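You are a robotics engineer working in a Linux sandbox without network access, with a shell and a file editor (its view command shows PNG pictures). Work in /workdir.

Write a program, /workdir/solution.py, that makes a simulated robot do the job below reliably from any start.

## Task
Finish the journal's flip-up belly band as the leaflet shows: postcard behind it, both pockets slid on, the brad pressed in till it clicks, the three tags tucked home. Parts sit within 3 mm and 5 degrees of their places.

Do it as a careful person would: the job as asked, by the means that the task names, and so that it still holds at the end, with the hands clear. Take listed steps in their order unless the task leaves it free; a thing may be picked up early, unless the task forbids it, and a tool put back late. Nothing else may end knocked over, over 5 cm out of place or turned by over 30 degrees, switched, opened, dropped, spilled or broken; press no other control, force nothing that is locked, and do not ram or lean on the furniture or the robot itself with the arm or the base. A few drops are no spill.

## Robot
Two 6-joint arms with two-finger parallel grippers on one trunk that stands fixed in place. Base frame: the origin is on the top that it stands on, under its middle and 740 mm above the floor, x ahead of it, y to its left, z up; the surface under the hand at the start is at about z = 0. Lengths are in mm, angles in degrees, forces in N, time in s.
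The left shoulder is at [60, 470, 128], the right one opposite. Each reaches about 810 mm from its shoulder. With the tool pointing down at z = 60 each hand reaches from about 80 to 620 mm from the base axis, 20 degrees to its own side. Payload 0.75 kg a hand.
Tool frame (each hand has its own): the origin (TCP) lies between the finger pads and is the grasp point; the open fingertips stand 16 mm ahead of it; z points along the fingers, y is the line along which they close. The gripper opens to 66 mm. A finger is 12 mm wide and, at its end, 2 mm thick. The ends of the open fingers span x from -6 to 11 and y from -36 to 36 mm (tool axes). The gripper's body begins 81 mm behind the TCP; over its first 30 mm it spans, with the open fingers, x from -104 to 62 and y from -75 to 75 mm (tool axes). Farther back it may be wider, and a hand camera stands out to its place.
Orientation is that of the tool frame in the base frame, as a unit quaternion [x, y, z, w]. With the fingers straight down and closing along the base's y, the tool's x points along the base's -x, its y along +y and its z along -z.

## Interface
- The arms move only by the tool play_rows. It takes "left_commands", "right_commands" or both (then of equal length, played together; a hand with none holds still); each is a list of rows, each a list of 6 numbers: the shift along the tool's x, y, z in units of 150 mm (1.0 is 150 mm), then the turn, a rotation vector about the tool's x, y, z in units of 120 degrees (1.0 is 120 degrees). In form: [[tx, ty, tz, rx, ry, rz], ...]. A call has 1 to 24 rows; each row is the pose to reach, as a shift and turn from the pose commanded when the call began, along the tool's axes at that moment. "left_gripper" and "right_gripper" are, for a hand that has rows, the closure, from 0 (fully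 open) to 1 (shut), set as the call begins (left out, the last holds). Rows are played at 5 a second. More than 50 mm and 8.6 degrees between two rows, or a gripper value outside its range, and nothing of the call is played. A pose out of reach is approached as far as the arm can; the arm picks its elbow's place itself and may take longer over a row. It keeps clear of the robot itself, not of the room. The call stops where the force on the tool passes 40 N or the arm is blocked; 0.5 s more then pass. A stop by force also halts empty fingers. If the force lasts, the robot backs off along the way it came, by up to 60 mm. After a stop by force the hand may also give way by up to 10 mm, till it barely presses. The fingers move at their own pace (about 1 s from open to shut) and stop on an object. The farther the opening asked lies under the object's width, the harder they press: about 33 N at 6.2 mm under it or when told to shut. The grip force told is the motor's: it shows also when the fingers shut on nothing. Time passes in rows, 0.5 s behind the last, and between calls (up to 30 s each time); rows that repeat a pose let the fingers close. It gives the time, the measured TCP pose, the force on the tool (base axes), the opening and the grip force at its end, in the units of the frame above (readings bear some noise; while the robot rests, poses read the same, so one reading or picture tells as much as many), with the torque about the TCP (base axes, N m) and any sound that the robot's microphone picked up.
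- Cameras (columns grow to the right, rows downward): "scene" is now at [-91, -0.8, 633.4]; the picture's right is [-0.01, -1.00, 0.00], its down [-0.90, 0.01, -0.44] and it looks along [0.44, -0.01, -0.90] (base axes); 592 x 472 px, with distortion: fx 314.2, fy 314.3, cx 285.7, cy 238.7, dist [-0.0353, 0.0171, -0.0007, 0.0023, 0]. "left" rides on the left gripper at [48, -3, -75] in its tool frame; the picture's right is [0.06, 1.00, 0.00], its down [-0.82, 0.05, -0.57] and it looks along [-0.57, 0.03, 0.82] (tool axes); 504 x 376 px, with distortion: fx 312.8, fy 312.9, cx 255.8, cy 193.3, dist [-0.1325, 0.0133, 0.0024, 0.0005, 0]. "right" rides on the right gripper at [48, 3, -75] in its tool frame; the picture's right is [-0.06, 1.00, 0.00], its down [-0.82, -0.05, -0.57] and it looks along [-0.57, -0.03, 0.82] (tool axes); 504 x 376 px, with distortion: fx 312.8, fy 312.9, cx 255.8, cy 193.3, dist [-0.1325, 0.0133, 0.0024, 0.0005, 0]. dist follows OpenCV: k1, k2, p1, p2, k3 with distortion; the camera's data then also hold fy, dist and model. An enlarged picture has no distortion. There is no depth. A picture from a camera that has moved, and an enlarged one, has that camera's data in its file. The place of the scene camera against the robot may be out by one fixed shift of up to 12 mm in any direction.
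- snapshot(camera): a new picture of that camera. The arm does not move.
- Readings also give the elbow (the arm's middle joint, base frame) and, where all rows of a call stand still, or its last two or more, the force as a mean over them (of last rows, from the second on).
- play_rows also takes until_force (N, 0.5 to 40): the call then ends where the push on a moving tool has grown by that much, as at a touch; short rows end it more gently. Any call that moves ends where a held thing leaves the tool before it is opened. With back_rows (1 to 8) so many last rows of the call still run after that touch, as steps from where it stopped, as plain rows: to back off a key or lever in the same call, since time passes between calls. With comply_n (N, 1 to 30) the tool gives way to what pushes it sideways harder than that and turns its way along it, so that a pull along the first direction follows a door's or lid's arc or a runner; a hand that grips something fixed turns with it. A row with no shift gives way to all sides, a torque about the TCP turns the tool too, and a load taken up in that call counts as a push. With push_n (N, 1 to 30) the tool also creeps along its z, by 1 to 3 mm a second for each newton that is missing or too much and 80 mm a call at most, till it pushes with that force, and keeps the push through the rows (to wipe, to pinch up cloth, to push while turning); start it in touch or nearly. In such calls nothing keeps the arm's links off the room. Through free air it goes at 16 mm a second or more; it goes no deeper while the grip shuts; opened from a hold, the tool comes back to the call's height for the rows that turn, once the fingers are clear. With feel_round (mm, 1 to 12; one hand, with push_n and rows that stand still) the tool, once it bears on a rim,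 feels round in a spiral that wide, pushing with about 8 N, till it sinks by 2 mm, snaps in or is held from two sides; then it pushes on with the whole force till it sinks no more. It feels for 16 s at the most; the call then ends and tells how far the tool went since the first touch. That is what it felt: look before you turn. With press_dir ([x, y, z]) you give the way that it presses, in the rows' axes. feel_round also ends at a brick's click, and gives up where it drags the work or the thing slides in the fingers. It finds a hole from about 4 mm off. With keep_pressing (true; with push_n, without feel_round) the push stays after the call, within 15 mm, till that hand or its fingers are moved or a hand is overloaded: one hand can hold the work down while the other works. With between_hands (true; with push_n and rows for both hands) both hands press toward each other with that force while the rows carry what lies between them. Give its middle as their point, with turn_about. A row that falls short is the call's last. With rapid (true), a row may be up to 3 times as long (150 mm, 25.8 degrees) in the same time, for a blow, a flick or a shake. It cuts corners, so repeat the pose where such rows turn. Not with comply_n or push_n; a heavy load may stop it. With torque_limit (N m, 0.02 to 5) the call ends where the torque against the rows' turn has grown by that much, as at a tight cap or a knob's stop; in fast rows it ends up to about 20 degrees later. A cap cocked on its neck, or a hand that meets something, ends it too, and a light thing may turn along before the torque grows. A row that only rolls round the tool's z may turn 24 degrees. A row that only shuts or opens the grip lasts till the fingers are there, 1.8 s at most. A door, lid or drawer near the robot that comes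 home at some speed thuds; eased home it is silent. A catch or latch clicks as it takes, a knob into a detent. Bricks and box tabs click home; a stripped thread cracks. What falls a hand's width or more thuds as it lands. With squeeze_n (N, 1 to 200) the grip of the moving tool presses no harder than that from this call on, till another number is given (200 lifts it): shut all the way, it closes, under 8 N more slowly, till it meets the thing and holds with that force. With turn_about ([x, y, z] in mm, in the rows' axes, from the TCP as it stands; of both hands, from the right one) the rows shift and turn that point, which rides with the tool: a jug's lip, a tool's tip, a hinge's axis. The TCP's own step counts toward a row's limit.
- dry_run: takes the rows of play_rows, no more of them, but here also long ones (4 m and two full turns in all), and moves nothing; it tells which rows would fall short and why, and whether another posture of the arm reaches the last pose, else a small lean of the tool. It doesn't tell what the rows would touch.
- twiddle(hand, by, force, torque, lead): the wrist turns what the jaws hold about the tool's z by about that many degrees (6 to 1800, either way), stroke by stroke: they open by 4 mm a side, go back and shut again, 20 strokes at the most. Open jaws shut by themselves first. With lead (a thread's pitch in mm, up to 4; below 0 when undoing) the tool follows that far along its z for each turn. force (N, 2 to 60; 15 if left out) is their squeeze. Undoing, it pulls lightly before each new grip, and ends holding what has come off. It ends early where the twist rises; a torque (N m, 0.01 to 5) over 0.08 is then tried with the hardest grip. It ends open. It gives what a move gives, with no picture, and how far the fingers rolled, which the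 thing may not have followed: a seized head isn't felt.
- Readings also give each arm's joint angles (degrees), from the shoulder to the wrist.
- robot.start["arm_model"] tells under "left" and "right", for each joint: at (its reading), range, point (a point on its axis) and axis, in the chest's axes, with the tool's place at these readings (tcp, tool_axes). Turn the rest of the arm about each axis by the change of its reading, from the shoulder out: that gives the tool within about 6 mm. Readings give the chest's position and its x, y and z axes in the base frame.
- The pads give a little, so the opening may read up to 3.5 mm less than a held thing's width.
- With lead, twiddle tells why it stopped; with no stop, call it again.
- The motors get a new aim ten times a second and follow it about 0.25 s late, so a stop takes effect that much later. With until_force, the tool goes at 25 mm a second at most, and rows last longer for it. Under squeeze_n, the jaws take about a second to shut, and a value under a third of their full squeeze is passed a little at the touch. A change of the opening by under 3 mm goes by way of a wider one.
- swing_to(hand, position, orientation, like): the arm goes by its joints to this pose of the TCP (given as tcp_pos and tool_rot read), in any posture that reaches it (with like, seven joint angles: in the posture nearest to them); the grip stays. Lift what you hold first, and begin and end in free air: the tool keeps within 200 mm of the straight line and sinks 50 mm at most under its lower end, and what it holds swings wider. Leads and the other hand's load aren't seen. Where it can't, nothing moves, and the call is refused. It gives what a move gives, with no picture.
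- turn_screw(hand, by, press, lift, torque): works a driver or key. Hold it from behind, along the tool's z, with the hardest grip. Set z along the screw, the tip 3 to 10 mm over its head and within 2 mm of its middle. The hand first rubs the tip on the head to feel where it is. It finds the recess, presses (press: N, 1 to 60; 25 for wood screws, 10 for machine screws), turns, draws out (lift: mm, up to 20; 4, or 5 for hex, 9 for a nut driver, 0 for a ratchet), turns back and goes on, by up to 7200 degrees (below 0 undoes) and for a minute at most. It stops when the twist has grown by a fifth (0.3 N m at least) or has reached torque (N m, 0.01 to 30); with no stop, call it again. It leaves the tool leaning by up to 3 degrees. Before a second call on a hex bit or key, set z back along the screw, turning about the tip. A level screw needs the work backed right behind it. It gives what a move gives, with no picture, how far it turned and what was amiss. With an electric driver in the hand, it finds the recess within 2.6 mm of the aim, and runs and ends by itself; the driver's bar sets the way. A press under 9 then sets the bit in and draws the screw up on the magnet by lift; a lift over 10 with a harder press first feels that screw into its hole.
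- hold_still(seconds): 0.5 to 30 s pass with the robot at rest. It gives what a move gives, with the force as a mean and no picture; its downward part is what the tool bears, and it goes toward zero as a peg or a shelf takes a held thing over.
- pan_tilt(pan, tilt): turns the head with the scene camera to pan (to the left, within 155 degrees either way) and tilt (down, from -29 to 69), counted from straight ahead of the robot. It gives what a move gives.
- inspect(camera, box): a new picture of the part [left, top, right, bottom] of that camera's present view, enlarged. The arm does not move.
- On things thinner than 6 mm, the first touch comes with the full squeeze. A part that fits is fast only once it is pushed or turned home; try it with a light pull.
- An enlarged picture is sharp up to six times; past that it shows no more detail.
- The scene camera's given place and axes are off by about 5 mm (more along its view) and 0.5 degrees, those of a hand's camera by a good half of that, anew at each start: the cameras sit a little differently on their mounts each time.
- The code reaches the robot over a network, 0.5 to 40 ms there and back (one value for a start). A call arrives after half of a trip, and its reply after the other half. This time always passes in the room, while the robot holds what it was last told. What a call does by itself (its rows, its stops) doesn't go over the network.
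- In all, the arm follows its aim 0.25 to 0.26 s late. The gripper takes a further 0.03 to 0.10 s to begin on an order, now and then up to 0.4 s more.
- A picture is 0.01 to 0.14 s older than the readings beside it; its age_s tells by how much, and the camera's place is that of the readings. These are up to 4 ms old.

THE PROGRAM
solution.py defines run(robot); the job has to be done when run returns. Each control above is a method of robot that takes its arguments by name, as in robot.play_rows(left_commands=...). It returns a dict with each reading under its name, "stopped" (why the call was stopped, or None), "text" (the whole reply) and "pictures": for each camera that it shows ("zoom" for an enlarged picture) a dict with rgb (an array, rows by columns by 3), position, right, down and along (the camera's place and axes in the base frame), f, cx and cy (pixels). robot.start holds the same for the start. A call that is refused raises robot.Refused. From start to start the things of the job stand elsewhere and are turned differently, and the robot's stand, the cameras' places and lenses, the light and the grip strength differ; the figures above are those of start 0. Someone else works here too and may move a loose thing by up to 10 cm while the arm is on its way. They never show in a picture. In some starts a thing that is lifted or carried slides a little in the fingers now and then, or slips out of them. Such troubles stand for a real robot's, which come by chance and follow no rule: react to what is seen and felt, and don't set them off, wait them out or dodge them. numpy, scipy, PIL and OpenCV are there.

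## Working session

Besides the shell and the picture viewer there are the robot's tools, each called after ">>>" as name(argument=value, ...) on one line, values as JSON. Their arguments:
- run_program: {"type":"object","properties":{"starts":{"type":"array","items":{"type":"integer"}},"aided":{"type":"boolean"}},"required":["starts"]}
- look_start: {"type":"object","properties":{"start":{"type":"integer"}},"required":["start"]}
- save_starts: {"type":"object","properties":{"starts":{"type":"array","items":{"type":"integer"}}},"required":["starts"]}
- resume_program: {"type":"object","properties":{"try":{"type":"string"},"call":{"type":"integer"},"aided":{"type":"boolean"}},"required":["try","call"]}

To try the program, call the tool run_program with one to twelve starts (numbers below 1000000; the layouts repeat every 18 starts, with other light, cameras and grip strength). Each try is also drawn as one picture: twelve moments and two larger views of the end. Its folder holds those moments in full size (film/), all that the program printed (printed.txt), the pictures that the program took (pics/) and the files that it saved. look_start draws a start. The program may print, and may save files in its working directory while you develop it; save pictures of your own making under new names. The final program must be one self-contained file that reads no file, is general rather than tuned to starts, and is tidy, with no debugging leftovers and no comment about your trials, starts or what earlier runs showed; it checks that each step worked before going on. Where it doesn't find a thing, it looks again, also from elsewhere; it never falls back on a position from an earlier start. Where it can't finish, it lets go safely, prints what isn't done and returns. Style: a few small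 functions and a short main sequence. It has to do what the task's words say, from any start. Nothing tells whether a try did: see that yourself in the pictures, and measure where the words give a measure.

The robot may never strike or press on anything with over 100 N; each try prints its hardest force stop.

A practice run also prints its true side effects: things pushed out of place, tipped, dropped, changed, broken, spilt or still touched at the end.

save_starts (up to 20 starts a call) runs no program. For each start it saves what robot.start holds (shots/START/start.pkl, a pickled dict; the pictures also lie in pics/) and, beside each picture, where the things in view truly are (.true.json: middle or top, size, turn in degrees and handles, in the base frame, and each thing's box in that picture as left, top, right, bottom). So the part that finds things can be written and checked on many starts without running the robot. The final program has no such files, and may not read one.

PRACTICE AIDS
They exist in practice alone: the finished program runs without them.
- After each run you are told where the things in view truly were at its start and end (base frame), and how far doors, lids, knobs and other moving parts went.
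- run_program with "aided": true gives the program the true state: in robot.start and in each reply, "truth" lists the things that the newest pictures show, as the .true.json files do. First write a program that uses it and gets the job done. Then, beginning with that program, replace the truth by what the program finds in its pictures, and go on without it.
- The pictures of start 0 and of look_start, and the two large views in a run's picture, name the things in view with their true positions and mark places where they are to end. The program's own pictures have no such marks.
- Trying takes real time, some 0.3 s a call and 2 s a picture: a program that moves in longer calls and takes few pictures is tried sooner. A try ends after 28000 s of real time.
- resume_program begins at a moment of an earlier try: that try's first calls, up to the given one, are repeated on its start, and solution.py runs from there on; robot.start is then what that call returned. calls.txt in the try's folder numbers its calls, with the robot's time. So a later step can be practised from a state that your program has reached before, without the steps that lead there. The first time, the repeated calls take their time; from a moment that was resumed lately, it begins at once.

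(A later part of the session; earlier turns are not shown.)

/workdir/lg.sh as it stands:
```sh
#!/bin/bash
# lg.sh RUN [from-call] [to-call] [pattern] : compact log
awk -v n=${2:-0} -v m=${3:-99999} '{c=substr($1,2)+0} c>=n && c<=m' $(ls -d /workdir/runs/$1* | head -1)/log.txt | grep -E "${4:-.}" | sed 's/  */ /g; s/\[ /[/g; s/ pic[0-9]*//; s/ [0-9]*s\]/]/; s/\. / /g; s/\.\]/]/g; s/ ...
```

>>> run_program(starts=[200,203,205,206,207,208,211,212,214,198,202,213], aided=true)

```text
start 200: the program ran to its end; ended at 850 s after 771 calls; force stops 0; side effects: none; picture: runs/061_start200/film.png
truly, at the start (base frame, mm): open journal middle [214.0, 77.0, 14.0], turned -106.0 degrees; fern postcard middle [168.0, -175.0, 20.0], turned -90.0 degrees; rose pocket middle [330.0, -145.0, 20.0], turned -90.0 degrees; blue pocket middle [250.0, -145.0, 20.0], turned -90.0 degrees; kraft button tag middle [344.0, -250.0, 20.0], turned -90.0 degrees; striped button tag middle [286.0, -250.0, 20.0], turned -90.0 degrees; dotted button tag middle [228.0, -250.0, 20.0], turned -90.0 degrees; brass brad middle [157.0, -275.0, 20.0], turned -90.0 degrees; belly band middle [309.0, -14.0, 132.0], turned to 97.0 degrees (shut 0.0, open 150.0); belly band leaflet middle [522.0, 237.0, 133.0], turned -88.0 degrees; ephemera board middle [250.0, -205.0, 10.0], turned -90.0 degrees
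truly, at the end (base frame, mm): open journal middle [250.0, 65.0, 14.0], turned -106.0 degrees; fern postcard middle [239.0, 6.0, 27.0], turned -106.0 degrees; rose pocket middle [280.0, -7.0, 29.0], turned -107.0 degrees; blue pocket middle [195.0, 18.0, 29.0], turned -106.0 degrees; kraft button tag middle [276.0, -21.0, 35.0], turned -106.0 degrees; striped button tag middle [191.0, 5.0, 35.0], turned -105.0 degrees; dotted button tag middle [217.0, 165.0, 27.0], turned -109.0 degrees; brass brad middle [143.0, 33.0, 29.0], turned -106.0 degrees; pink toddler t-shirt middle [288.0, 556.0, 23.0]; ephemera board middle [250.0, -205.0, 10.0], turned -90.0 degrees; belly band leaflet middle [522.0, 237.0, 133.0], turned -88.0 degrees
truly, parts that move: belly band turns from 0 (shut) to 150 (open) degrees: 97 at the start, -0 to 102 on the way, -0 at the end
the right arm was stopped (stopped in row 16 (right hand): the held th
The belly band is finished.
END fern -0.3,0.7,0,0; rose 0.9,-1.3,0,-1; blue 0.3,0.1,0,0; brass 0.3,-0.0,0,0; kraft 1.5,-1.3,0,0; striped -0.1,-0.2,0,1; dotted -1.7,0.7,0,-3 calls 770

start 203: the program ran to its end; ended at 742 s after 690 calls; force stops 0; side effects: none; picture: runs/061_start203/film.png
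truly, at the start (base frame, mm): open journal middle [219.0, 80.0, 14.0], turned -98.0 degrees; fern postcard middle [175.0, -182.0, 20.0], turned -88.0 degrees; rose pocket middle [336.0, -147.0, 20.0], turned -88.0 degrees; blue pocket middle [256.0, -149.0, 20.0], turned -88.0 degrees; kraft button tag middle [353.0, -251.0, 20.0], turned -88.0 degrees; striped button tag middle [295.0, -253.0, 20.0], turned -88.0 degrees; dotted button tag middle [237.0, -255.0, 20.0], turned -88.0 degrees; brass brad middle [167.0, -282.0, 20.0], turned -88.0 degrees; belly band middle [326.0, 4.0, 132.0], turned to 97.0 degrees (shut 0.0, open 150.0); ephemera board middle [258.0, -209.0, 10.0], turned -88.0 degrees; belly band leaflet middle [502.0, 241.0, 133.0], turned -88.0 degrees
truly, at the end (base frame, mm): open journal middle [251.0, 73.0, 14.0], turned -97.0 degrees; fern postcard middle [249.0, 14.0, 27.0], turned -98.0 degrees; rose pocket middle [292.0, 8.0, 29.0], turned -97.0 degrees; blue pocket middle [204.0, 20.0, 29.0], turned -97.0 degrees; kraft button tag middle [291.0, -6.0, 35.0], turned -97.0 degrees; striped button tag middle [202.0, 6.0, 35.0], turned -98.0 degrees; dotted button tag middle [203.0, 166.0, 27.0], turned -99.0 degrees; brass brad middle [150.0, 26.0, 29.0], turned -96.0 degrees; pink toddler t-shirt middle [288.0, 555.0, 23.0]; ephemera board middle [257.0, -210.0, 10.0], turned -88.0 degrees; belly band leaflet middle [502.0, 241.0, 133.0], turned -88.0 degrees
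truly, parts that move: belly band turns from 0 (shut) to 150 (open) degrees: 97 at the start, -0 to 98.5 on the way, -0 at the end
The belly band is finished.
END fern -1.2,0.2,0,-1; rose -0.5,-1.4,0,0; blue -1.7,-0.2,0,0; brass -1.0,-0.5,0,0; kraft -0.5,-0.7,0,0; striped -1.5,-0.5,0,-1; dotted -1.2,1.0,0,-2 calls 689

start 205: the program ran to its end; ended at 928 s after 829 calls; force stops 0; side effects: none; picture: runs/061_start205/film.png
truly, at the start (base frame, mm): open journal middle [223.0, 71.0, 14.0], turned -95.0 degrees; fern postcard middle [168.0, -175.0, 20.0], turned -90.0 degrees; rose pocket middle [330.0, -145.0, 20.0], turned -90.0 degrees; blue pocket middle [250.0, -145.0, 20.0], turned -90.0 degrees; kraft button tag middle [344.0, -250.0, 20.0], turned -90.0 degrees; striped button tag middle [286.0, -250.0, 20.0], turned -90.0 degrees; dotted button tag middle [228.0, -250.0, 20.0], turned -90.0 degrees; brass brad middle [142.0, -238.0, 19.0], turned 175.0 degrees; belly band middle [335.0, 1.0, 132.0], turned to 97.0 degrees (shut 0.0, open 150.0); ephemera board middle [250.0, -205.0, 10.0], turned -90.0 degrees; belly band leaflet middle [504.0, 215.0, 133.0], turned -90.0 degrees
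truly, at the end (base frame, mm): open journal middle [249.0, 64.0, 14.0], turned -95.0 degrees; fern postcard middle [248.0, 5.0, 27.0], turned -94.0 degrees; rose pocket middle [294.0, 1.0, 29.0], turned -94.0 degrees; blue pocket middle [204.0, 8.0, 29.0], turned -94.0 degrees; kraft button tag middle [292.0, -14.0, 35.0], turned -93.0 degrees; striped button tag middle [204.0, -6.0, 35.0], turned -94.0 degrees; dotted button tag middle [196.0, 154.0, 27.0], turned -95.0 degrees; brass brad middle [150.0, 12.0, 29.0], turned 67.0 degrees; pink toddler t-shirt middle [288.0, 556.0, 23.0]; ephemera board middle [250.0, -205.0, 10.0], turned -90.0 degrees; belly band leaflet middle [504.0, 215.0, 133.0], turned -90.0 degrees
truly, parts that move: belly band turns from 0 (shut) to 150 (open) degrees: 97 at the start, -0 to 98.6 on the way, -0 at the end
the right hand has met something
The belly band is finished.
END fern -1.1,-0.9,0,1; rose -1.2,0.3,0,1; blue -0.3,0.1,0,1; brass 0.4,-0.1,0,0; kraft -0.0,-0.4,0,2; striped -0.3,1.3,0,1; dotted 0.3,-0.6,0,0 calls 828

start 206: the program ran to its end; ended at 771 s after 715 calls; force stops 0; side effects: none; picture: runs/061_start206/film.png
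truly, at the start (base frame, mm): open journal middle [247.0, 94.0, 14.0], turned -61.0 degrees; fern postcard middle [181.0, -182.0, 20.0], turned -88.0 degrees; rose pocket middle [341.0, -146.0, 20.0], turned -88.0 degrees; blue pocket middle [261.0, -149.0, 20.0], turned -88.0 degrees; kraft button tag middle [359.0, -251.0, 20.0], turned -88.0 degrees; striped button tag middle [301.0, -253.0, 20.0], turned -88.0 degrees; dotted button tag middle [243.0, -255.0, 20.0], turned -88.0 degrees; brass brad middle [173.0, -282.0, 20.0], turned -88.0 degrees; belly band middle [378.0, 98.0, 132.0], turned to 97.0 degrees (shut 0.0, open 150.0); ephemera board middle [264.0, -209.0, 10.0], turned -88.0 degrees; belly band leaflet middle [525.0, 260.0, 133.0], turned -90.0 degrees
truly, at the end (base frame, mm): open journal middle [263.0, 96.0, 14.0], turned -61.0 degrees; fern postcard middle [298.0, 48.0, 27.0], turned -61.0 degrees; rose pocket middle [336.0, 67.0, 29.0], turned -60.0 degrees; blue pocket middle [258.0, 24.0, 29.0], turned -61.0 degrees; kraft button tag middle [343.0, 55.0, 35.0], turned -58.0 degrees; striped button tag middle [265.0, 12.0, 35.0], turned -61.0 degrees; dotted button tag middle [169.0, 141.0, 27.0], turned -62.0 degrees; brass brad middle [211.0, -3.0, 29.0], turned -59.0 degrees; pink toddler t-shirt middle [288.0, 555.0, 23.0]; ephemera board middle [264.0, -209.0, 10.0], turned -88.0 degrees; belly band leaflet middle [525.0, 260.0, 133.0], turned -90.0 degrees; belly band middle [292.0, 43.0, 28.0], turned to -0.0 degrees (shut 0.0, open 150.0)
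truly, parts that move: belly band turns from 0 (shut) to 150 (open) degrees: 97 at the start, -0 to 99.4 on the way, -0 at the end
The belly band is finished.
END fern -1.0,2.3,0,0; rose 0.8,-0.2,0,1; blue 0.5,0.7,0,0; brass 1.4,0.5,0,0; kraft 0.6,0.1,0,3; striped 0.4,1.0,0,0; dotted 0.4,-0.4,0,-1 calls 714

start 207: the program ran to its end; ended at 699 s after 666 calls; force stops 0; side effects: none; picture: runs/061_start207/film.png
truly, at the start (base frame, mm): open journal middle [237.0, 58.0, 14.0], turned -97.0 degrees; fern postcard middle [168.0, -175.0, 20.0], turned -90.0 degrees; rose pocket middle [330.0, -145.0, 20.0], turned -90.0 degrees; blue pocket middle [250.0, -145.0, 20.0], turned -90.0 degrees; kraft button tag middle [344.0, -250.0, 20.0], turned -90.0 degrees; striped button tag middle [286.0, -250.0, 20.0], turned -90.0 degrees; dotted button tag middle [228.0, -250.0, 20.0], turned -90.0 degrees; brass brad middle [139.0, -260.0, 20.0], turned 69.0 degrees; belly band middle [345.0, -15.0, 132.0], turned to 97.0 degrees (shut 0.0, open 150.0); ephemera board middle [250.0, -205.0, 10.0], turned -90.0 degrees; belly band leaflet middle [519.0, 190.0, 133.0], turned -86.0 degrees
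truly, at the end (base frame, mm): open journal middle [259.0, 54.0, 14.0], turned -96.0 degrees; fern postcard middle [257.0, -6.0, 27.0], turned -96.0 degrees; rose pocket middle [301.0, -11.0, 29.0], turned -96.0 degrees; blue pocket middle [212.0, -1.0, 29.0], turned -96.0 degrees; kraft button tag middle [300.0, -25.0, 35.0], turned -95.0 degrees; striped button tag middle [211.0, -15.0, 35.0], turned -95.0 degrees; dotted button tag middle [209.0, 145.0, 27.0], turned -99.0 degrees; brass brad middle [158.0, 4.0, 29.0], turned 64.0 degrees; pink toddler t-shirt middle [288.0, 556.0, 23.0]; ephemera board middle [250.0, -205.0, 10.0], turned -90.0 degrees; belly band leaflet middle [519.0, 190.0, 133.0], turned -86.0 degrees
truly, parts that move: belly band turns from 0 (shut) to 150 (open) degrees: 97 at the start, -0 to 103 on the way, -0 at the end
The belly band is finished.
END fern -0.1,-0.7,0,0; rose 0.3,-1.4,0,0; blue -0.4,-1.0,0,0; brass 0.3,-1.2,0,0; kraft 0.3,-1.0,0,1; striped -0.4,-0.5,0,1; dotted 0.0,0.8,0,-3 calls 665

start 208: the program ran to its end; ended at 867 s after 784 calls; force stops 0; side effects: none; picture: runs/061_start208/film.png
truly, at the start (base frame, mm): open journal middle [217.0, 77.0, 14.0], turned -98.0 degrees; fern postcard middle [168.0, -175.0, 20.0], turned -90.0 degrees; rose pocket middle [330.0, -145.0, 20.0], turned -90.0 degrees; blue pocket middle [250.0, -145.0, 20.0], turned -90.0 degrees; kraft button tag middle [344.0, -250.0, 20.0], turned -90.0 degrees; striped button tag middle [286.0, -250.0, 20.0], turned -90.0 degrees; dotted button tag middle [228.0, -250.0, 20.0], turned -90.0 degrees; brass brad middle [182.0, -258.0, 19.0], turned 65.0 degrees; belly band middle [324.0, 2.0, 132.0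], turned to 97.0 degrees (shut 0.0, open 150.0); ephemera board middle [250.0, -205.0, 10.0], turned -90.0 degrees; belly band leaflet middle [500.0, 240.0, 133.0], turned -82.0 degrees
truly, at the end (base frame, mm): open journal middle [252.0, 92.0, 14.0], turned -98.0 degrees; fern postcard middle [250.0, 32.0, 27.0], turned -98.0 degrees; rose pocket middle [291.0, 26.0, 29.0], turned -98.0 degrees; blue pocket middle [203.0, 39.0, 29.0], turned -98.0 degrees; kraft button tag middle [290.0, 12.0, 35.0], turned -98.0 degrees; striped button tag middle [201.0, 25.0, 35.0], turned -99.0 degrees; dotted button tag middle [205.0, 185.0, 27.0], turned -99.0 degrees; brass brad middle [150.0, 46.0, 29.0], turned 57.0 degrees; pink toddler t-shirt middle [288.0, 556.0, 23.0]; ephemera board middle [250.0, -205.0, 10.0], turned -90.0 degrees; belly band leaflet middle [500.0, 240.0, 133.0], turned -82.0 degrees; belly band middle [242.0, 33.0, 28.0], turned to -0.0 degrees (shut 0.0, open 150.0)
truly, parts that move: belly band turns from 0 (shut) to 150 (open) degrees: 97 at the start, -0 to 110.8 on the way, -0 at the end
the dotted tag drags the green pocket along
The belly band is finished.
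END fern -0.3,1.4,0,0; rose -0.1,-2.2,0,0; blue -0.7,-1.1,0,0; brass -0.3,-0.6,0,0; kraft -0.1,-1.2,0,0; striped -0.6,-1.2,0,-1; dotted -0.3,0.5,0,-1 calls 783

start 211: the program ran to its end; ended at 823 s after 757 calls; force stops 0; side effects: none; picture: runs/061_start211/film.png
truly, at the start (base frame, mm): open journal middle [221.0, 95.0, 14.0], turned -82.0 degrees; fern postcard middle [169.0, -157.0, 20.0], turned -95.0 degrees; rose pocket middle [333.0, -140.0, 20.0], turned -95.0 degrees; blue pocket middle [253.0, -133.0, 20.0], turned -95.0 degrees; kraft button tag middle [338.0, -246.0, 20.0], turned -95.0 degrees; striped button tag middle [281.0, -241.0, 20.0], turned -95.0 degrees; dotted button tag middle [223.0, -236.0, 20.0], turned -95.0 degrees; brass brad middle [150.0, -255.0, 20.0], turned -95.0 degrees; belly band middle [345.0, 50.0, 132.0], turned to 97.0 degrees (shut 0.0, open 150.0); ephemera board middle [248.0, -193.0, 10.0], turned -95.0 degrees; belly band leaflet middle [514.0, 176.0, 133.0], turned -94.0 degrees
truly, at the end (base frame, mm): open journal middle [239.0, 77.0, 14.0], turned -82.0 degrees; fern postcard middle [253.0, 19.0, 27.0], turned -82.0 degrees; rose pocket middle [298.0, 25.0, 29.0], turned -80.0 degrees; blue pocket middle [210.0, 12.0, 29.0], turned -82.0 degrees; kraft button tag middle [300.0, 11.0, 35.0], turned -80.0 degrees; striped button tag middle [211.0, -1.0, 35.0], turned -82.0 degrees; dotted button tag middle [167.0, 154.0, 27.0], turned -82.0 degrees; brass brad middle [155.0, 4.0, 29.0], turned -86.0 degrees; pink toddler t-shirt middle [288.0, 556.0, 23.0]; ephemera board middle [248.0, -193.0, 10.0], turned -95.0 degrees; belly band leaflet middle [514.0, 176.0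, 133.0], turned -94.0 degrees
truly, parts that move: belly band turns from 0 (shut) to 150 (open) degrees: 97 at the start, -0 to 98 on the way, -0 at the end
the right arm was stopped (stopped in row 8 (right hand): the held thi
The belly band is finished.
END fern -0.6,0.8,0,0; rose -0.3,1.2,0,2; blue 0.3,2.2,0,0; brass 0.6,0.7,0,0; kraft -0.2,1.2,0,2; striped -0.7,1.4,0,0; dotted -1.0,-0.6,0,0 calls 756

start 212: the program ran to its end; ended at 801 s after 727 calls; force stops 0; side effects: none; picture: runs/061_start212/film.png
truly, at the start (base frame, mm): open journal middle [219.0, 95.0, 14.0], turned -102.0 degrees; fern postcard middle [182.0, -162.0, 20.0], turned -90.0 degrees; rose pocket middle [344.0, -132.0, 20.0], turned -90.0 degrees; blue pocket middle [264.0, -132.0, 20.0], turned -90.0 degrees; kraft button tag middle [358.0, -237.0, 20.0], turned -90.0 degrees; striped button tag middle [300.0, -237.0, 20.0], turned -90.0 degrees; dotted button tag middle [242.0, -237.0, 20.0], turned -90.0 degrees; brass brad middle [163.0, -238.0, 19.0], turned -17.0 degrees; belly band middle [320.0, 12.0, 132.0], turned to 97.0 degrees (shut 0.0, open 150.0); ephemera board middle [264.0, -192.0, 10.0], turned -90.0 degrees; belly band leaflet middle [503.0, 237.0, 133.0], turned -92.0 degrees
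truly, at the end (base frame, mm): open journal middle [253.0, 88.0, 14.0], turned -102.0 degrees; fern postcard middle [245.0, 27.0, 27.0], turned -101.0 degrees; rose pocket middle [291.0, 19.0, 29.0], turned -102.0 degrees; blue pocket middle [202.0, 37.0, 29.0], turned -102.0 degrees; kraft button tag middle [288.0, 6.0, 35.0], turned -101.0 degrees; striped button tag middle [198.0, 23.0, 35.0], turned -101.0 degrees; dotted button tag middle [211.0, 183.0, 27.0], turned -103.0 degrees; brass brad middle [148.0, 48.0, 29.0], turned -29.0 degrees; pink toddler t-shirt middle [288.0, 556.0, 23.0]; ephemera board middle [263.0, -191.0, 10.0], turned -90.0 degrees; belly band leaflet middle [503.0, 237.0, 133.0], turned -92.0 degrees; belly band middle [240.0, 29.0, 28.0], turned to -0.0 degrees (shut 0.0, open 150.0)
truly, parts that move: belly band turns from 0 (shut) to 150 (open) degrees: 97 at the start, -0 to 107.7 on the way, -0 at the end
The belly band is finished.
END fern 1.3,-0.1,0,1; rose -0.4,1.5,0,0; blue 0.5,0.7,0,0; brass 1.0,-0.4,0,0; kraft -1.1,1.3,0,1; striped 1.0,-0.3,0,1; dotted 1.1,-0.8,0,-1 calls 726

start 214: the program ran to its end; ended at 800 s after 723 calls; force stops 0; side effects: none; picture: runs/061_start214/film.png
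truly, at the start (base frame, mm): open journal middle [225.0, 76.0, 14.0], turned -106.0 degrees; fern postcard middle [178.0, -186.0, 20.0], turned -87.0 degrees; rose pocket middle [338.0, -147.0, 20.0], turned -87.0 degrees; blue pocket middle [258.0, -151.0, 20.0], turned -87.0 degrees; kraft button tag middle [358.0, -251.0, 20.0], turned -87.0 degrees; striped button tag middle [300.0, -254.0, 20.0], turned -87.0 degrees; dotted button tag middle [244.0, -256.0, 20.0], turned -84.0 degrees; brass brad middle [220.0, -297.0, 19.0], turned -138.0 degrees; belly band middle [322.0, -13.0, 132.0], turned to 97.0 degrees (shut 0.0, open 150.0); ephemera board middle [262.0, -211.0, 10.0], turned -87.0 degrees; belly band leaflet middle [514.0, 260.0, 133.0], turned -87.0 degrees
truly, at the end (base frame, mm): open journal middle [258.0, 66.0, 14.0], turned -105.0 degrees; fern postcard middle [246.0, 7.0, 27.0], turned -105.0 degrees; rose pocket middle [292.0, -5.0, 29.0], turned -105.0 degrees; blue pocket middle [204.0, 19.0, 29.0], turned -105.0 degrees; kraft button tag middle [288.0, -19.0, 35.0], turned -105.0 degrees; striped button tag middle [201.0, 6.0, 35.0], turned -105.0 degrees; dotted button tag middle [222.0, 164.0, 27.0], turned -106.0 degrees; brass brad middle [152.0, 33.0, 29.0], turned 113.0 degrees; pink toddler t-shirt middle [288.0, 556.0, 23.0]; ephemera board middle [262.0, -211.0, 10.0], turned -87.0 degrees; belly band leaflet middle [514.0, 260.0, 133.0], turned -87.0 degrees
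truly, parts that move: belly band turns from 0 (shut) to 150 (open) degrees: 97 at the start, -0 to 99.1 on the way, -0 at the end
The belly band is finished.
END fern 0.1,-1.3,0,0; rose -0.2,1.2,0,0; blue -0.6,0.0,0,0; brass -0.7,0.2,0,0; kraft 0.3,1.0,0,0; striped -1.3,0.5,0,0; dotted -0.0,-0.1,0,-1 calls 722

start 198: the program ran to its end; ended at 834 s after 785 calls; force stops 0; side effects: none; picture: runs/061_start198/film.png
truly, at the start (base frame, mm): open journal middle [281.0, 88.0, 14.0], turned -102.0 degrees; fern postcard middle [219.0, -160.0, 20.0], turned -95.0 degrees; rose pocket middle [383.0, -143.0, 20.0], turned -95.0 degrees; blue pocket middle [303.0, -136.0, 20.0], turned -95.0 degrees; kraft button tag middle [388.0, -249.0, 20.0], turned -95.0 degrees; striped button tag middle [330.0, -244.0, 20.0], turned -95.0 degrees; dotted button tag middle [273.0, -239.0, 20.0], turned -95.0 degrees; brass brad middle [200.0, -258.0, 20.0], turned -95.0 degrees; belly band middle [382.0, 5.0, 132.0], turned to 97.0 degrees (shut 0.0, open 150.0); belly band leaflet middle [571.0, 194.0, 133.0], turned -93.0 degrees; ephemera board middle [298.0, -196.0, 10.0], turned -95.0 degrees
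truly, at the end (base frame, mm): open journal middle [284.0, 93.0, 14.0], turned -102.0 degrees; fern postcard middle [277.0, 33.0, 27.0], turned -102.0 degrees; rose pocket middle [321.0, 23.0, 29.0], turned -102.0 degrees; blue pocket middle [233.0, 43.0, 29.0], turned -103.0 degrees; kraft button tag middle [318.0, 9.0, 35.0], turned -102.0 degrees; striped button tag middle [231.0, 29.0, 35.0], turned -103.0 degrees; dotted button tag middle [243.0, 189.0, 27.0], turned -103.0 degrees; brass brad middle [180.0, 53.0, 29.0], turned -106.0 degrees; pink toddler t-shirt middle [338.0, 555.0, 23.0]; ephemera board middle [298.0, -197.0, 10.0], turned -95.0 degrees; belly band middle [271.0, 34.0, 28.0], turned to -0.0 degrees (shut 0.0, open 150.0)
truly, parts that move: belly band turns from 0 (shut) to 150 (open) degrees: 97 at the start, -0 to 97 on the way, -0 at the end
the fingers do not get down to the dotted tag
The belly band is finished.
END fern 0.1,0.6,0,0; rose 0.8,0.7,0,0; blue -0.5,0.5,0,-1; brass 0.7,0.6,0,0; kraft 1.1,0.7,0,0; striped -0.4,1.5,0,-1; dotted -0.1,-0.1,0,-1 calls 784

start 202: the program ran to its end; ended at 750 s after 723 calls; force stops 0; side effects: none; picture: runs/061_start202/film.png
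truly, at the start (base frame, mm): open journal middle [248.0, 86.0, 14.0], turned -93.0 degrees; fern postcard middle [175.0, -188.0, 20.0], turned -85.0 degrees; rose pocket middle [334.0, -145.0, 20.0], turned -85.0 degrees; blue pocket middle [254.0, -152.0, 20.0], turned -85.0 degrees; kraft button tag middle [357.0, -248.0, 20.0], turned -85.0 degrees; striped button tag middle [299.0, -253.0, 20.0], turned -85.0 degrees; dotted button tag middle [241.0, -258.0, 20.0], turned -85.0 degrees; brass brad middle [173.0, -289.0, 20.0], turned -85.0 degrees; belly band middle [361.0, 20.0, 132.0], turned to 97.0 degrees (shut 0.0, open 150.0); ephemera board middle [259.0, -211.0, 10.0], turned -85.0 degrees; belly band leaflet middle [501.0, 211.0, 133.0], turned -93.0 degrees
truly, at the end (base frame, mm): open journal middle [251.0, 91.0, 14.0], turned -94.0 degrees; fern postcard middle [253.0, 32.0, 27.0], turned -93.0 degrees; rose pocket middle [297.0, 28.0, 29.0], turned -93.0 degrees; blue pocket middle [208.0, 34.0, 29.0], turned -95.0 degrees; kraft button tag middle [297.0, 13.0, 35.0], turned -92.0 degrees; striped button tag middle [207.0, 20.0, 35.0], turned -94.0 degrees; dotted button tag middle [196.0, 181.0, 27.0], turned -94.0 degrees; brass brad middle [154.0, 37.0, 29.0], turned -90.0 degrees; pink toddler t-shirt middle [288.0, 556.0, 23.0]; ephemera board middle [259.0, -212.0, 10.0], turned -85.0 degrees; belly band leaflet middle [501.0, 211.0, 133.0], turned -93.0 degrees
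truly, parts that move: belly band turns from 0 (shut) to 150 (open) degrees: 97 at the start, -0 to 97 on the way, -0 at the end
The belly band is finished.
END fern -1.3,1.1,0,1; rose -0.4,0.3,0,1; blue -0.1,1.1,0,-1; brass 0.6,1.0,0,0; kraft 0.6,1.3,0,2; striped -0.1,1.1,0,0; dotted -0.6,-1.1,0,0 calls 722

start 213: the program ran to its end; ended at 838 s after 787 calls; force stops 0; side effects: none; picture: runs/061_start213/film.png
truly, at the start (base frame, mm): open journal middle [277.0, 91.0, 14.0], turned -78.0 degrees; fern postcard middle [240.0, -165.0, 20.0], turned -94.0 degrees; rose pocket middle [404.0, -147.0, 20.0], turned -94.0 degrees; blue pocket middle [324.0, -141.0, 20.0], turned -94.0 degrees; kraft button tag middle [410.0, -253.0, 20.0], turned -94.0 degrees; striped button tag middle [352.0, -248.0, 20.0], turned -94.0 degrees; dotted button tag middle [295.0, -244.0, 20.0], turned -94.0 degrees; brass brad middle [222.0, -264.0, 20.0], turned -94.0 degrees; belly band middle [403.0, 56.0, 132.0], turned to 97.0 degrees (shut 0.0, open 150.0); ephemera board middle [320.0, -201.0, 10.0], turned -94.0 degrees; belly band leaflet middle [559.0, 196.0, 133.0], turned -96.0 degrees
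truly, at the end (base frame, mm): open journal middle [278.0, 92.0, 14.0], turned -78.0 degrees; fern postcard middle [296.0, 36.0, 27.0], turned -77.0 degrees; rose pocket middle [340.0, 44.0, 29.0], turned -77.0 degrees; blue pocket middle [251.0, 25.0, 29.0], turned -78.0 degrees; kraft button tag middle [343.0, 30.0, 35.0], turned -77.0 degrees; striped button tag middle [255.0, 11.0, 35.0], turned -77.0 degrees; dotted button tag middle [201.0, 164.0, 27.0], turned -78.0 degrees; brass brad middle [198.0, 14.0, 29.0], turned -82.0 degrees; pink toddler t-shirt middle [338.0, 555.0, 23.0]; ephemera board middle [320.0, -201.0, 10.0], turned -94.0 degrees
truly, parts that move: belly band turns from 0 (shut) to 150 (open) degrees: 97 at the start, -0 to 97 on the way, -0 at the end
the right arm was stopped (stopped in row 2 (right hand): the held thi
The belly band is finished.
END fern -1.5,1.0,0,1; rose -0.2,0.7,0,1; blue -0.1,-0.3,0,0; brass -0.3,-0.5,0,0; kraft 0.2,0.7,0,1; striped 0.4,0.7,0,1; dotted -1.1,-0.3,0,0 calls 786
```

```bash
cd /workdir; ./lg.sh 057_start188 0 99999 'PRINT|WHERE|BRAD|PLAN|true brass|NOTE|CHECKPOINT' | sed -n 1,90p
```

```text
[22] CHECKPOINT get_ready
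[36] CHECKPOINT left
[53] CHECKPOINT right
[94] PRINT DROP postcard at 0.71
[94] WHERE Trouble finish/place_part/lay_postcard/_ca/carry/hop
[170] CHECKPOINT postcard
[191] CHECKPOINT band
[216] PRINT DROP rose pocket at 0.26
[216] WHERE Trouble finish/place_part/thread_pocket/_ca/carry/hop
[241] PRINT the rose pocket is not where it was
[241] WHERE Trouble finish/place_part/examine/examine/look_at/observe
[335] CHECKPOINT rose
[360] PRINT DROP blue pocket at 0.69
[360] WHERE Trouble finish/place_part/thread_pocket/_ca/carry/hop
[634] CHECKPOINT blue
[645] CHECKPOINT postcard2
[661] CHECKPOINT rose2
[678] BRAD 2 sup 0.93 (array([176.5, -273.4, 24.1]), 1, -32)
[678] PLAN right take [177 -273 25 45 -20 1] put [209 11 33 73 -20 0] tilt 0
[698] true brass brad [174.0, -281.0, 47.0] -88.0 1 [37.0, 58.0]
[701] PRINT DROP brad at 0.50
[701] WHERE Trouble finish/press_brad/_ca/carry/hop
[706] true brass brad [5.0, -228.0, 8.0] -119.0 92 [-1.0, 17.0]
[722] BRAD 2 sup 0.28 (array([212.1, -104.2, 12.4]), 12, 150)
[736] BRAD 2 sup 0.35 (array([306.3, 66.5, 22.7]), 93, -151)
[750] BRAD 2 sup 0.95 (array([11.4, -220.1, 8.3]), 91, -30)
[750] PLAN right take [13 -221 7 -30 32 0] put [210 10 34 -17 -59 -0] tilt 0
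[770] true brass brad [7.0, -226.0, 33.0] -119.0 91 [24.0, 42.0]
[773] NOTE {'the right forearm leant on something, up to 13 N': ''}
[774] true brass brad [208.0, 1.0, 54.0] -116.0 3 [43.0, 65.0]
[777] NOTE {'the right forearm leant on something, up to 12 N': ''}
[778] NOTE {'the right forearm leant on something, up to 10 N': ''}
[779] NOTE {'the right forearm leant on something, up to 12 N': ''}
[780] NOTE {'the right forearm leant on something, up to 18 N': ''}
[781] NOTE {'the right forearm leant on something, up to 19 N': ''}
[782] NOTE {'the right forearm leant on something, up to 23 N': ''}
[783] NOTE {'the right forearm leant on something, up to 26 N': ''}
[784] NOTE {'the right forearm leant on something, up to 22 N': ''}
[785] NOTE {'the right forearm leant on something, up to 15 N': ''}
[786] true brass brad [209.0, 1.0, 46.0] -116.0 2 [35.0, 57.0]
[787] true brass brad [209.0, 0.0, 46.0] -116.0 2 [35.0, 57.0]
[788] true brass brad [210.0, 0.0, 46.0] -116.0 2 [35.0, 57.0]
[788] PRINT the journal is not where it was
[788] WHERE Trouble finish/press_brad/<genexpr>/feel_for_hole/_si/sight/observe
[790] NOTE {'the right forearm leant on something, up to 15 N': ''}
[794] true brass brad [5.0, -232.0, 16.0] -119.0 88 [6.0, 26.0]
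[804] true brass brad [6.0, -231.0, 8.0] -119.0 92 [-2.0, 17.0]
[820] BRAD 2 sup 0.94 (array([13 , -222.6, 8.2]), 91, -31)
[820] PLAN right take [15 -223 6 -31 32 0] put [210 10 34 -17 -59 0] tilt 0
[840] true brass brad [7.0, -229.0, 30.0] -119.0 91 [20.0, 39.0]
[843] NOTE {'the right forearm leant on something, up to 14 N': ''}
[844] true brass brad [207.0, 2.0, 52.0] -118.0 2 [42.0, 63.0]
[846] NOTE {'the right forearm leant on something, up to 9 N': ''}
[847] NOTE {'the right forearm leant on something, up to 13 N': ''}
[847] PRINT the right hand has met something
[847] WHERE Trouble finish/press_brad/<genexpr>/feel_for_hole/glide/step
[848] true brass brad [208.0, 4.0, 50.0] -119.0 2 [39.0, 61.0]
[849] NOTE {'the right forearm leant on something, up to 11 N': ''}
[853] true brass brad [7.0, -232.0, 18.0] -119.0 87 [8.0, 28.0]
[863] true brass brad [6.0, -233.0, 8.0] -119.0 92 [-2.0, 17.0]
[879] BRAD 2 sup 0.94 (array([13.1, -225 , 8.3]), 91, -30)
[879] PLAN right take [15 -226 7 -30 32 0] put [210 10 34 -17 -59 0] tilt 0
[902] true brass brad [8.0, -233.0, 31.0] -118.0 91 [22.0, 41.0]
[905] NOTE {'the right forearm leant on something, up to 12 N': ''}
[906] true brass brad [209.0, 0.0, 54.0] -116.0 3 [43.0, 65.0]
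[909] NOTE {'the right forearm leant on something, up to 10 N': ''}
[910] NOTE {'the right forearm leant on something, up to 11 N': ''}
[911] NOTE {'the right forearm leant on something, up to 14 N': ''}
[911] PRINT the right hand has met something
[911] WHERE Trouble finish/press_brad/<genexpr>/feel_for_hole/glide/step
[912] true brass brad [209.0, 2.0, 52.0] -116.0 2 [41.0, 63.0]
[913] NOTE {'the right forearm leant on something, up to 14 N': ''}
[917] true brass brad [5.0, -234.0, 16.0] -119.0 88 [7.0, 26.0]
[926] true brass brad [6.0, -235.0, 8.0] -118.0 92 [-2.0, 17.0]
[942] BRAD 2 sup 0.96 (array([13.2, -226.3, 8.2]), 91, -30)
[942] PLAN right take [15 -227 6 -30 32 -0] put [210 10 34 -17 -59 0] tilt 0
[963] true brass brad [9.0, -234.0, 31.0] -119.0 91 [22.0, 40.0]
[966] NOTE {'the right forearm leant on something, up to 11 N': ''}
[967] true brass brad [208.0, 1.0, 55.0] -113.0 3 [44.0, 66.0]
[970] NOTE {'the right forearm leant on something, up to 8 N': ''}
[971] NOTE {'the right forearm leant on something, up to 10 N': ''}
[972] NOTE {'the right forearm leant on something, up to 13 N': ''}
[972] PRINT the right hand has met something
[972] WHERE Trouble finish/press_brad/<genexpr>/feel_for_hole/glide/step
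[973] true brass brad [208.0, 3.0, 50.0] -113.0 2 [39.0, 61.0]
[974] NOTE {'the right forearm leant on something, up to 10 N': ''}
[978] true brass brad [8.0, -236.0, 18.0] -119.0 88 [9.0, 27.0]
[987] true brass brad [7.0, -235.0, 8.0] -119.0 92 [-2.0, 17.0]
[1003] BRAD 2 sup 0.98 (array([13.6, -227.2, 8.2]), 91, -30)
[1003] PLAN right take [15 -228 6 -30 32 0] put [210 10 34 -17 -59 -0] tilt 0
```

```bash
cd /workdir; ls runs/057_start188/film | head -20; grep -l "leant" runs/0[4-6]*/log.txt | head -30; grep -h "leant" runs/061*/log.txt | head
```

```text
00_0s.png
01_45s.png
02_83s.png
03_139s.png
04_224s.png
05_310s.png
06_479s.png
07_625s.png
08_772s.png
09_958s.png
10_1123s.png
11_1305s.png
runs/057_start188/log.txt
```

View /workdir/runs/057_start188/film.png

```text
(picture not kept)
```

```bash
cd /workdir; ./lg.sh 057_start187 0 99999 'PRINT|WHERE|BRAD|PLAN|true brass|NOTE|CHECKPOINT rose2' | awk '/CHECKPOINT rose2/{f=1} f' | sed -n 1,70p
```

```text
[577] CHECKPOINT rose2
[594] BRAD 2 sup 0.89 (array([140.3, -220.9, 16.5]), 179, -8)
[594] PLAN right take [140 -222 16 45 32 -1] put [168 -168 22 -45 -48 0] tilt 100
[613] true brass brad [142.0, -228.0, 41.0] 173.0 180 [30.0, 51.0]
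[617] true brass brad [167.0, -172.0, 35.0] 55.0 101 [22.0, 48.0]
[626] true brass brad [170.0, -166.0, 23.0] 56.0 92 [13.0, 32.0]
[640] BRAD 2 sup 0.89 (array([172.2, -161.1, 24.7]), 90, -45)
[640] PLAN right take [173 -162 23 135 -45 0] put [154 26 33 -50 45 0] tilt 0
[659] true brass brad [172.0, -164.0, 44.0] 52.0 91 [34.0, 53.0]
[663] PRINT DROP brad at 0.84
[663] WHERE Trouble finish/press_brad/_ca/carry/hop
[668] true brass brad [118.0, -9.0, 8.0] 80.0 92 [-3.0, 19.0]
[683] BRAD 2 sup 0.36 (array([146.8, 36.9, 17.8]), 8, 98)
[697] BRAD 2 sup 0.57 (array([124.5, -4.1, 11.4]), 94, -2)
[710] BRAD 2 sup 0.39 (array([341.3, 11.1, 28.3]), 85, -6)
[723] BRAD 2 sup 0.36 (array([222.5, 42.2, 7.4]), 83, 8)
[737] BRAD 2 sup 0.41 (array([261.7, 74.8, 5.1]), 86, 86)
[739] PRINT the brad is not to be seen
[739] WHERE Trouble finish/press_brad/pick_up_brad/find_brad
[755] BRAD 2 sup 0.92 (array([124.1, -3.5, 11 ]), 91, -5)
[755] PLAN right take [126 -4 9 175 -20 0] put [169 -168 21 135 -19 0] tilt 90
[766] PRINT the right hand has met something
[766] WHERE Trouble finish/press_brad/pick_up_brad/take/glide/step
[771] true brass brad [117.0, -7.0, 8.0] 82.0 92 [-3.0, 19.0]
[788] BRAD 2 sup 0.70 (array([124.3, -0.3, 10.4]), 90, -7)
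[801] BRAD 2 sup 0.31 (array([285 , 74.5, 24.6]), 86, 0)
[814] BRAD 2 sup 0.34 (array([332.7, 8.6, 31.9]), 25, -177)
[828] BRAD 2 sup 0.34 (array([263.6, 76.8, 10.5]), 122, 49)
[841] BRAD 2 sup 0.37 (array([310.1, 30.3, 1.1]), 169, 143)
[843] PRINT the brad is not to be seen
[843] WHERE Trouble finish/press_brad/pick_up_brad/find_brad
[861] BRAD 2 sup 0.59 (array([124.6, -0.5, 10.2]), 90, -7)
[874] BRAD 2 sup 0.37 (array([331.7, 8.2, 32.4]), 97, -92)
[887] BRAD 2 sup 0.31 (array([284.6, 73.7, 24.3]), 90, -6)
[901] BRAD 2 sup 0.35 (array([264.7, 89.8, 1.9]), 89, -7)
[904] PRINT the brad is not to be seen
[904] WHERE Trouble finish/press_brad/pick_up_brad/find_brad
[922] BRAD 2 sup 0.60 (array([135.4, 22.9, 10.7]), 90, -7)
[935] BRAD 2 sup 0.36 (array([336.1, 9.4, 33.2]), 91, -96)
[948] BRAD 2 sup 0.35 (array([281.9, 74.1, 25.3]), 91, -8)
[962] BRAD 2 sup 0.39 (array([265 , 91.6, 4.5]), 90, 177)
[965] PRINT the brad is not to be seen
[965] WHERE Trouble finish/press_brad/pick_up_brad/find_brad
[965] PRINT Not done: brad, kraft tag, striped tag, dotted tag
[965] PRINT END fern 0.9,-0.6,0,0; rose 0.1,-0.4,0,0; blue 0.6,-0.9,0,0; brass -; kraft -; striped -; dotted - calls 965
```

```bash
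cd /workdir; ./lg.sh 057_start180 0 99999 'PRINT|WHERE|true ephem|NOTE|CHECKPOINT|true striped' | sed -n 1,80p
```

```text
[22] CHECKPOINT get_ready
[36] CHECKPOINT left
[51] CHECKPOINT right
[79] PRINT DROP postcard at 0.31
[79] WHERE Trouble finish/place_part/lay_postcard/_ca/carry/hop
[177] CHECKPOINT postcard
[197] CHECKPOINT band
[222] PRINT DROP rose pocket at 0.86
[222] WHERE Trouble finish/place_part/thread_pocket/_ca/carry/hop
[306] CHECKPOINT rose
[333] PRINT DROP blue pocket at 0.49
[333] WHERE Trouble finish/place_part/thread_pocket/_ca/carry/hop
[441] CHECKPOINT blue
[452] CHECKPOINT postcard2
[462] CHECKPOINT rose2
[499] true ephemera board [298.0, -197.0, 10.0] -95.0 0 [0.0, 20.0]
[502] PRINT DROP brad at 0.32
[502] WHERE Trouble finish/press_brad/_ca/carry/hop
[544] true ephemera board [298.0, -196.0, 10.0] -95.0 0 [0.0, 20.0]
[571] NOTE {'heard': 'snap'}
[577] CHECKPOINT brad
[608] PRINT DROP kraft tag at 0.48
[608] WHERE Trouble finish/place_part/start_tag/_ca/carry/hop
[691] CHECKPOINT kraft
[720] true striped [330.0, -245.0, 43.0] -95.0 0 [37.0, 48.0]
[723] PRINT DROP striped tag at 0.39
[723] WHERE Trouble finish/place_part/start_tag/_ca/carry/hop
[728] true striped [291.0, -166.0, 21.0] -98.0 1 [15.0, 27.0]
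[762] PRINT the striped tag is not in the fingers
[762] WHERE Trouble finish/place_part/lift/check
[768] true striped [292.0, -174.0, 19.0] -102.0 8 [8.0, 30.0]
[768] true ephemera board [297.0, -205.0, 10.0] -94.0 0 [0.0, 20.0]
[793] PRINT the right hand has met something
[793] WHERE Trouble finish/place_part/take/glide/step
[797] true striped [287.0, -197.0, 19.0] -102.0 9 [8.0, 30.0]
[797] true ephemera board [291.0, -229.0, 10.0] -93.0 0 [0.0, 20.0]
[837] true striped [286.0, -200.0, 41.0] -100.0 10 [29.0, 53.0]
[837] true ephemera board [291.0, -234.0, 10.0] -93.0 0 [0.0, 20.0]
[840] true striped [219.0, -27.0, 52.0] -102.0 2 [45.0, 59.0]
[846] true striped [217.0, -24.0, 41.0] -102.0 3 [33.0, 48.0]
[847] true striped [217.0, -25.0, 41.0] -102.0 3 [33.0, 48.0]
[854] true striped [219.0, -11.0, 36.0] -102.0 2 [29.0, 43.0]
[859] true striped [222.0, 1.0, 36.0] -102.0 1 [30.0, 42.0]
[862] true striped [226.0, 14.0, 35.0] -102.0 0 [30.0, 41.0]
[863] true striped [226.0, 14.0, 36.0] -102.0 0 [30.0, 41.0]
[868] true striped [228.0, 25.0, 36.0] -102.0 0 [31.0, 42.0]
[875] true striped [228.0, 24.0, 35.0] -102.0 0 [30.0, 40.0]
[882] CHECKPOINT striped
[909] PRINT DROP dotted tag at 0.69
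[909] WHERE Trouble finish/place_part/bring_over/set_down/_ca/carry/hop
[1013] CHECKPOINT dotted
[1024] CHECKPOINT postcard22
[1034] CHECKPOINT kraft2
[1044] CHECKPOINT striped2
[1046] CHECKPOINT brad2
[1046] PRINT The belly band is finished.
[1046] PRINT END fern -0.8,0.4,0,0; rose -0.4,1.5,0,0; blue -0.7,1.5,0,0; brass -0.2,0.4,0,0; kraft -0.1,1.5,0,0; striped -0.4,1.5
```

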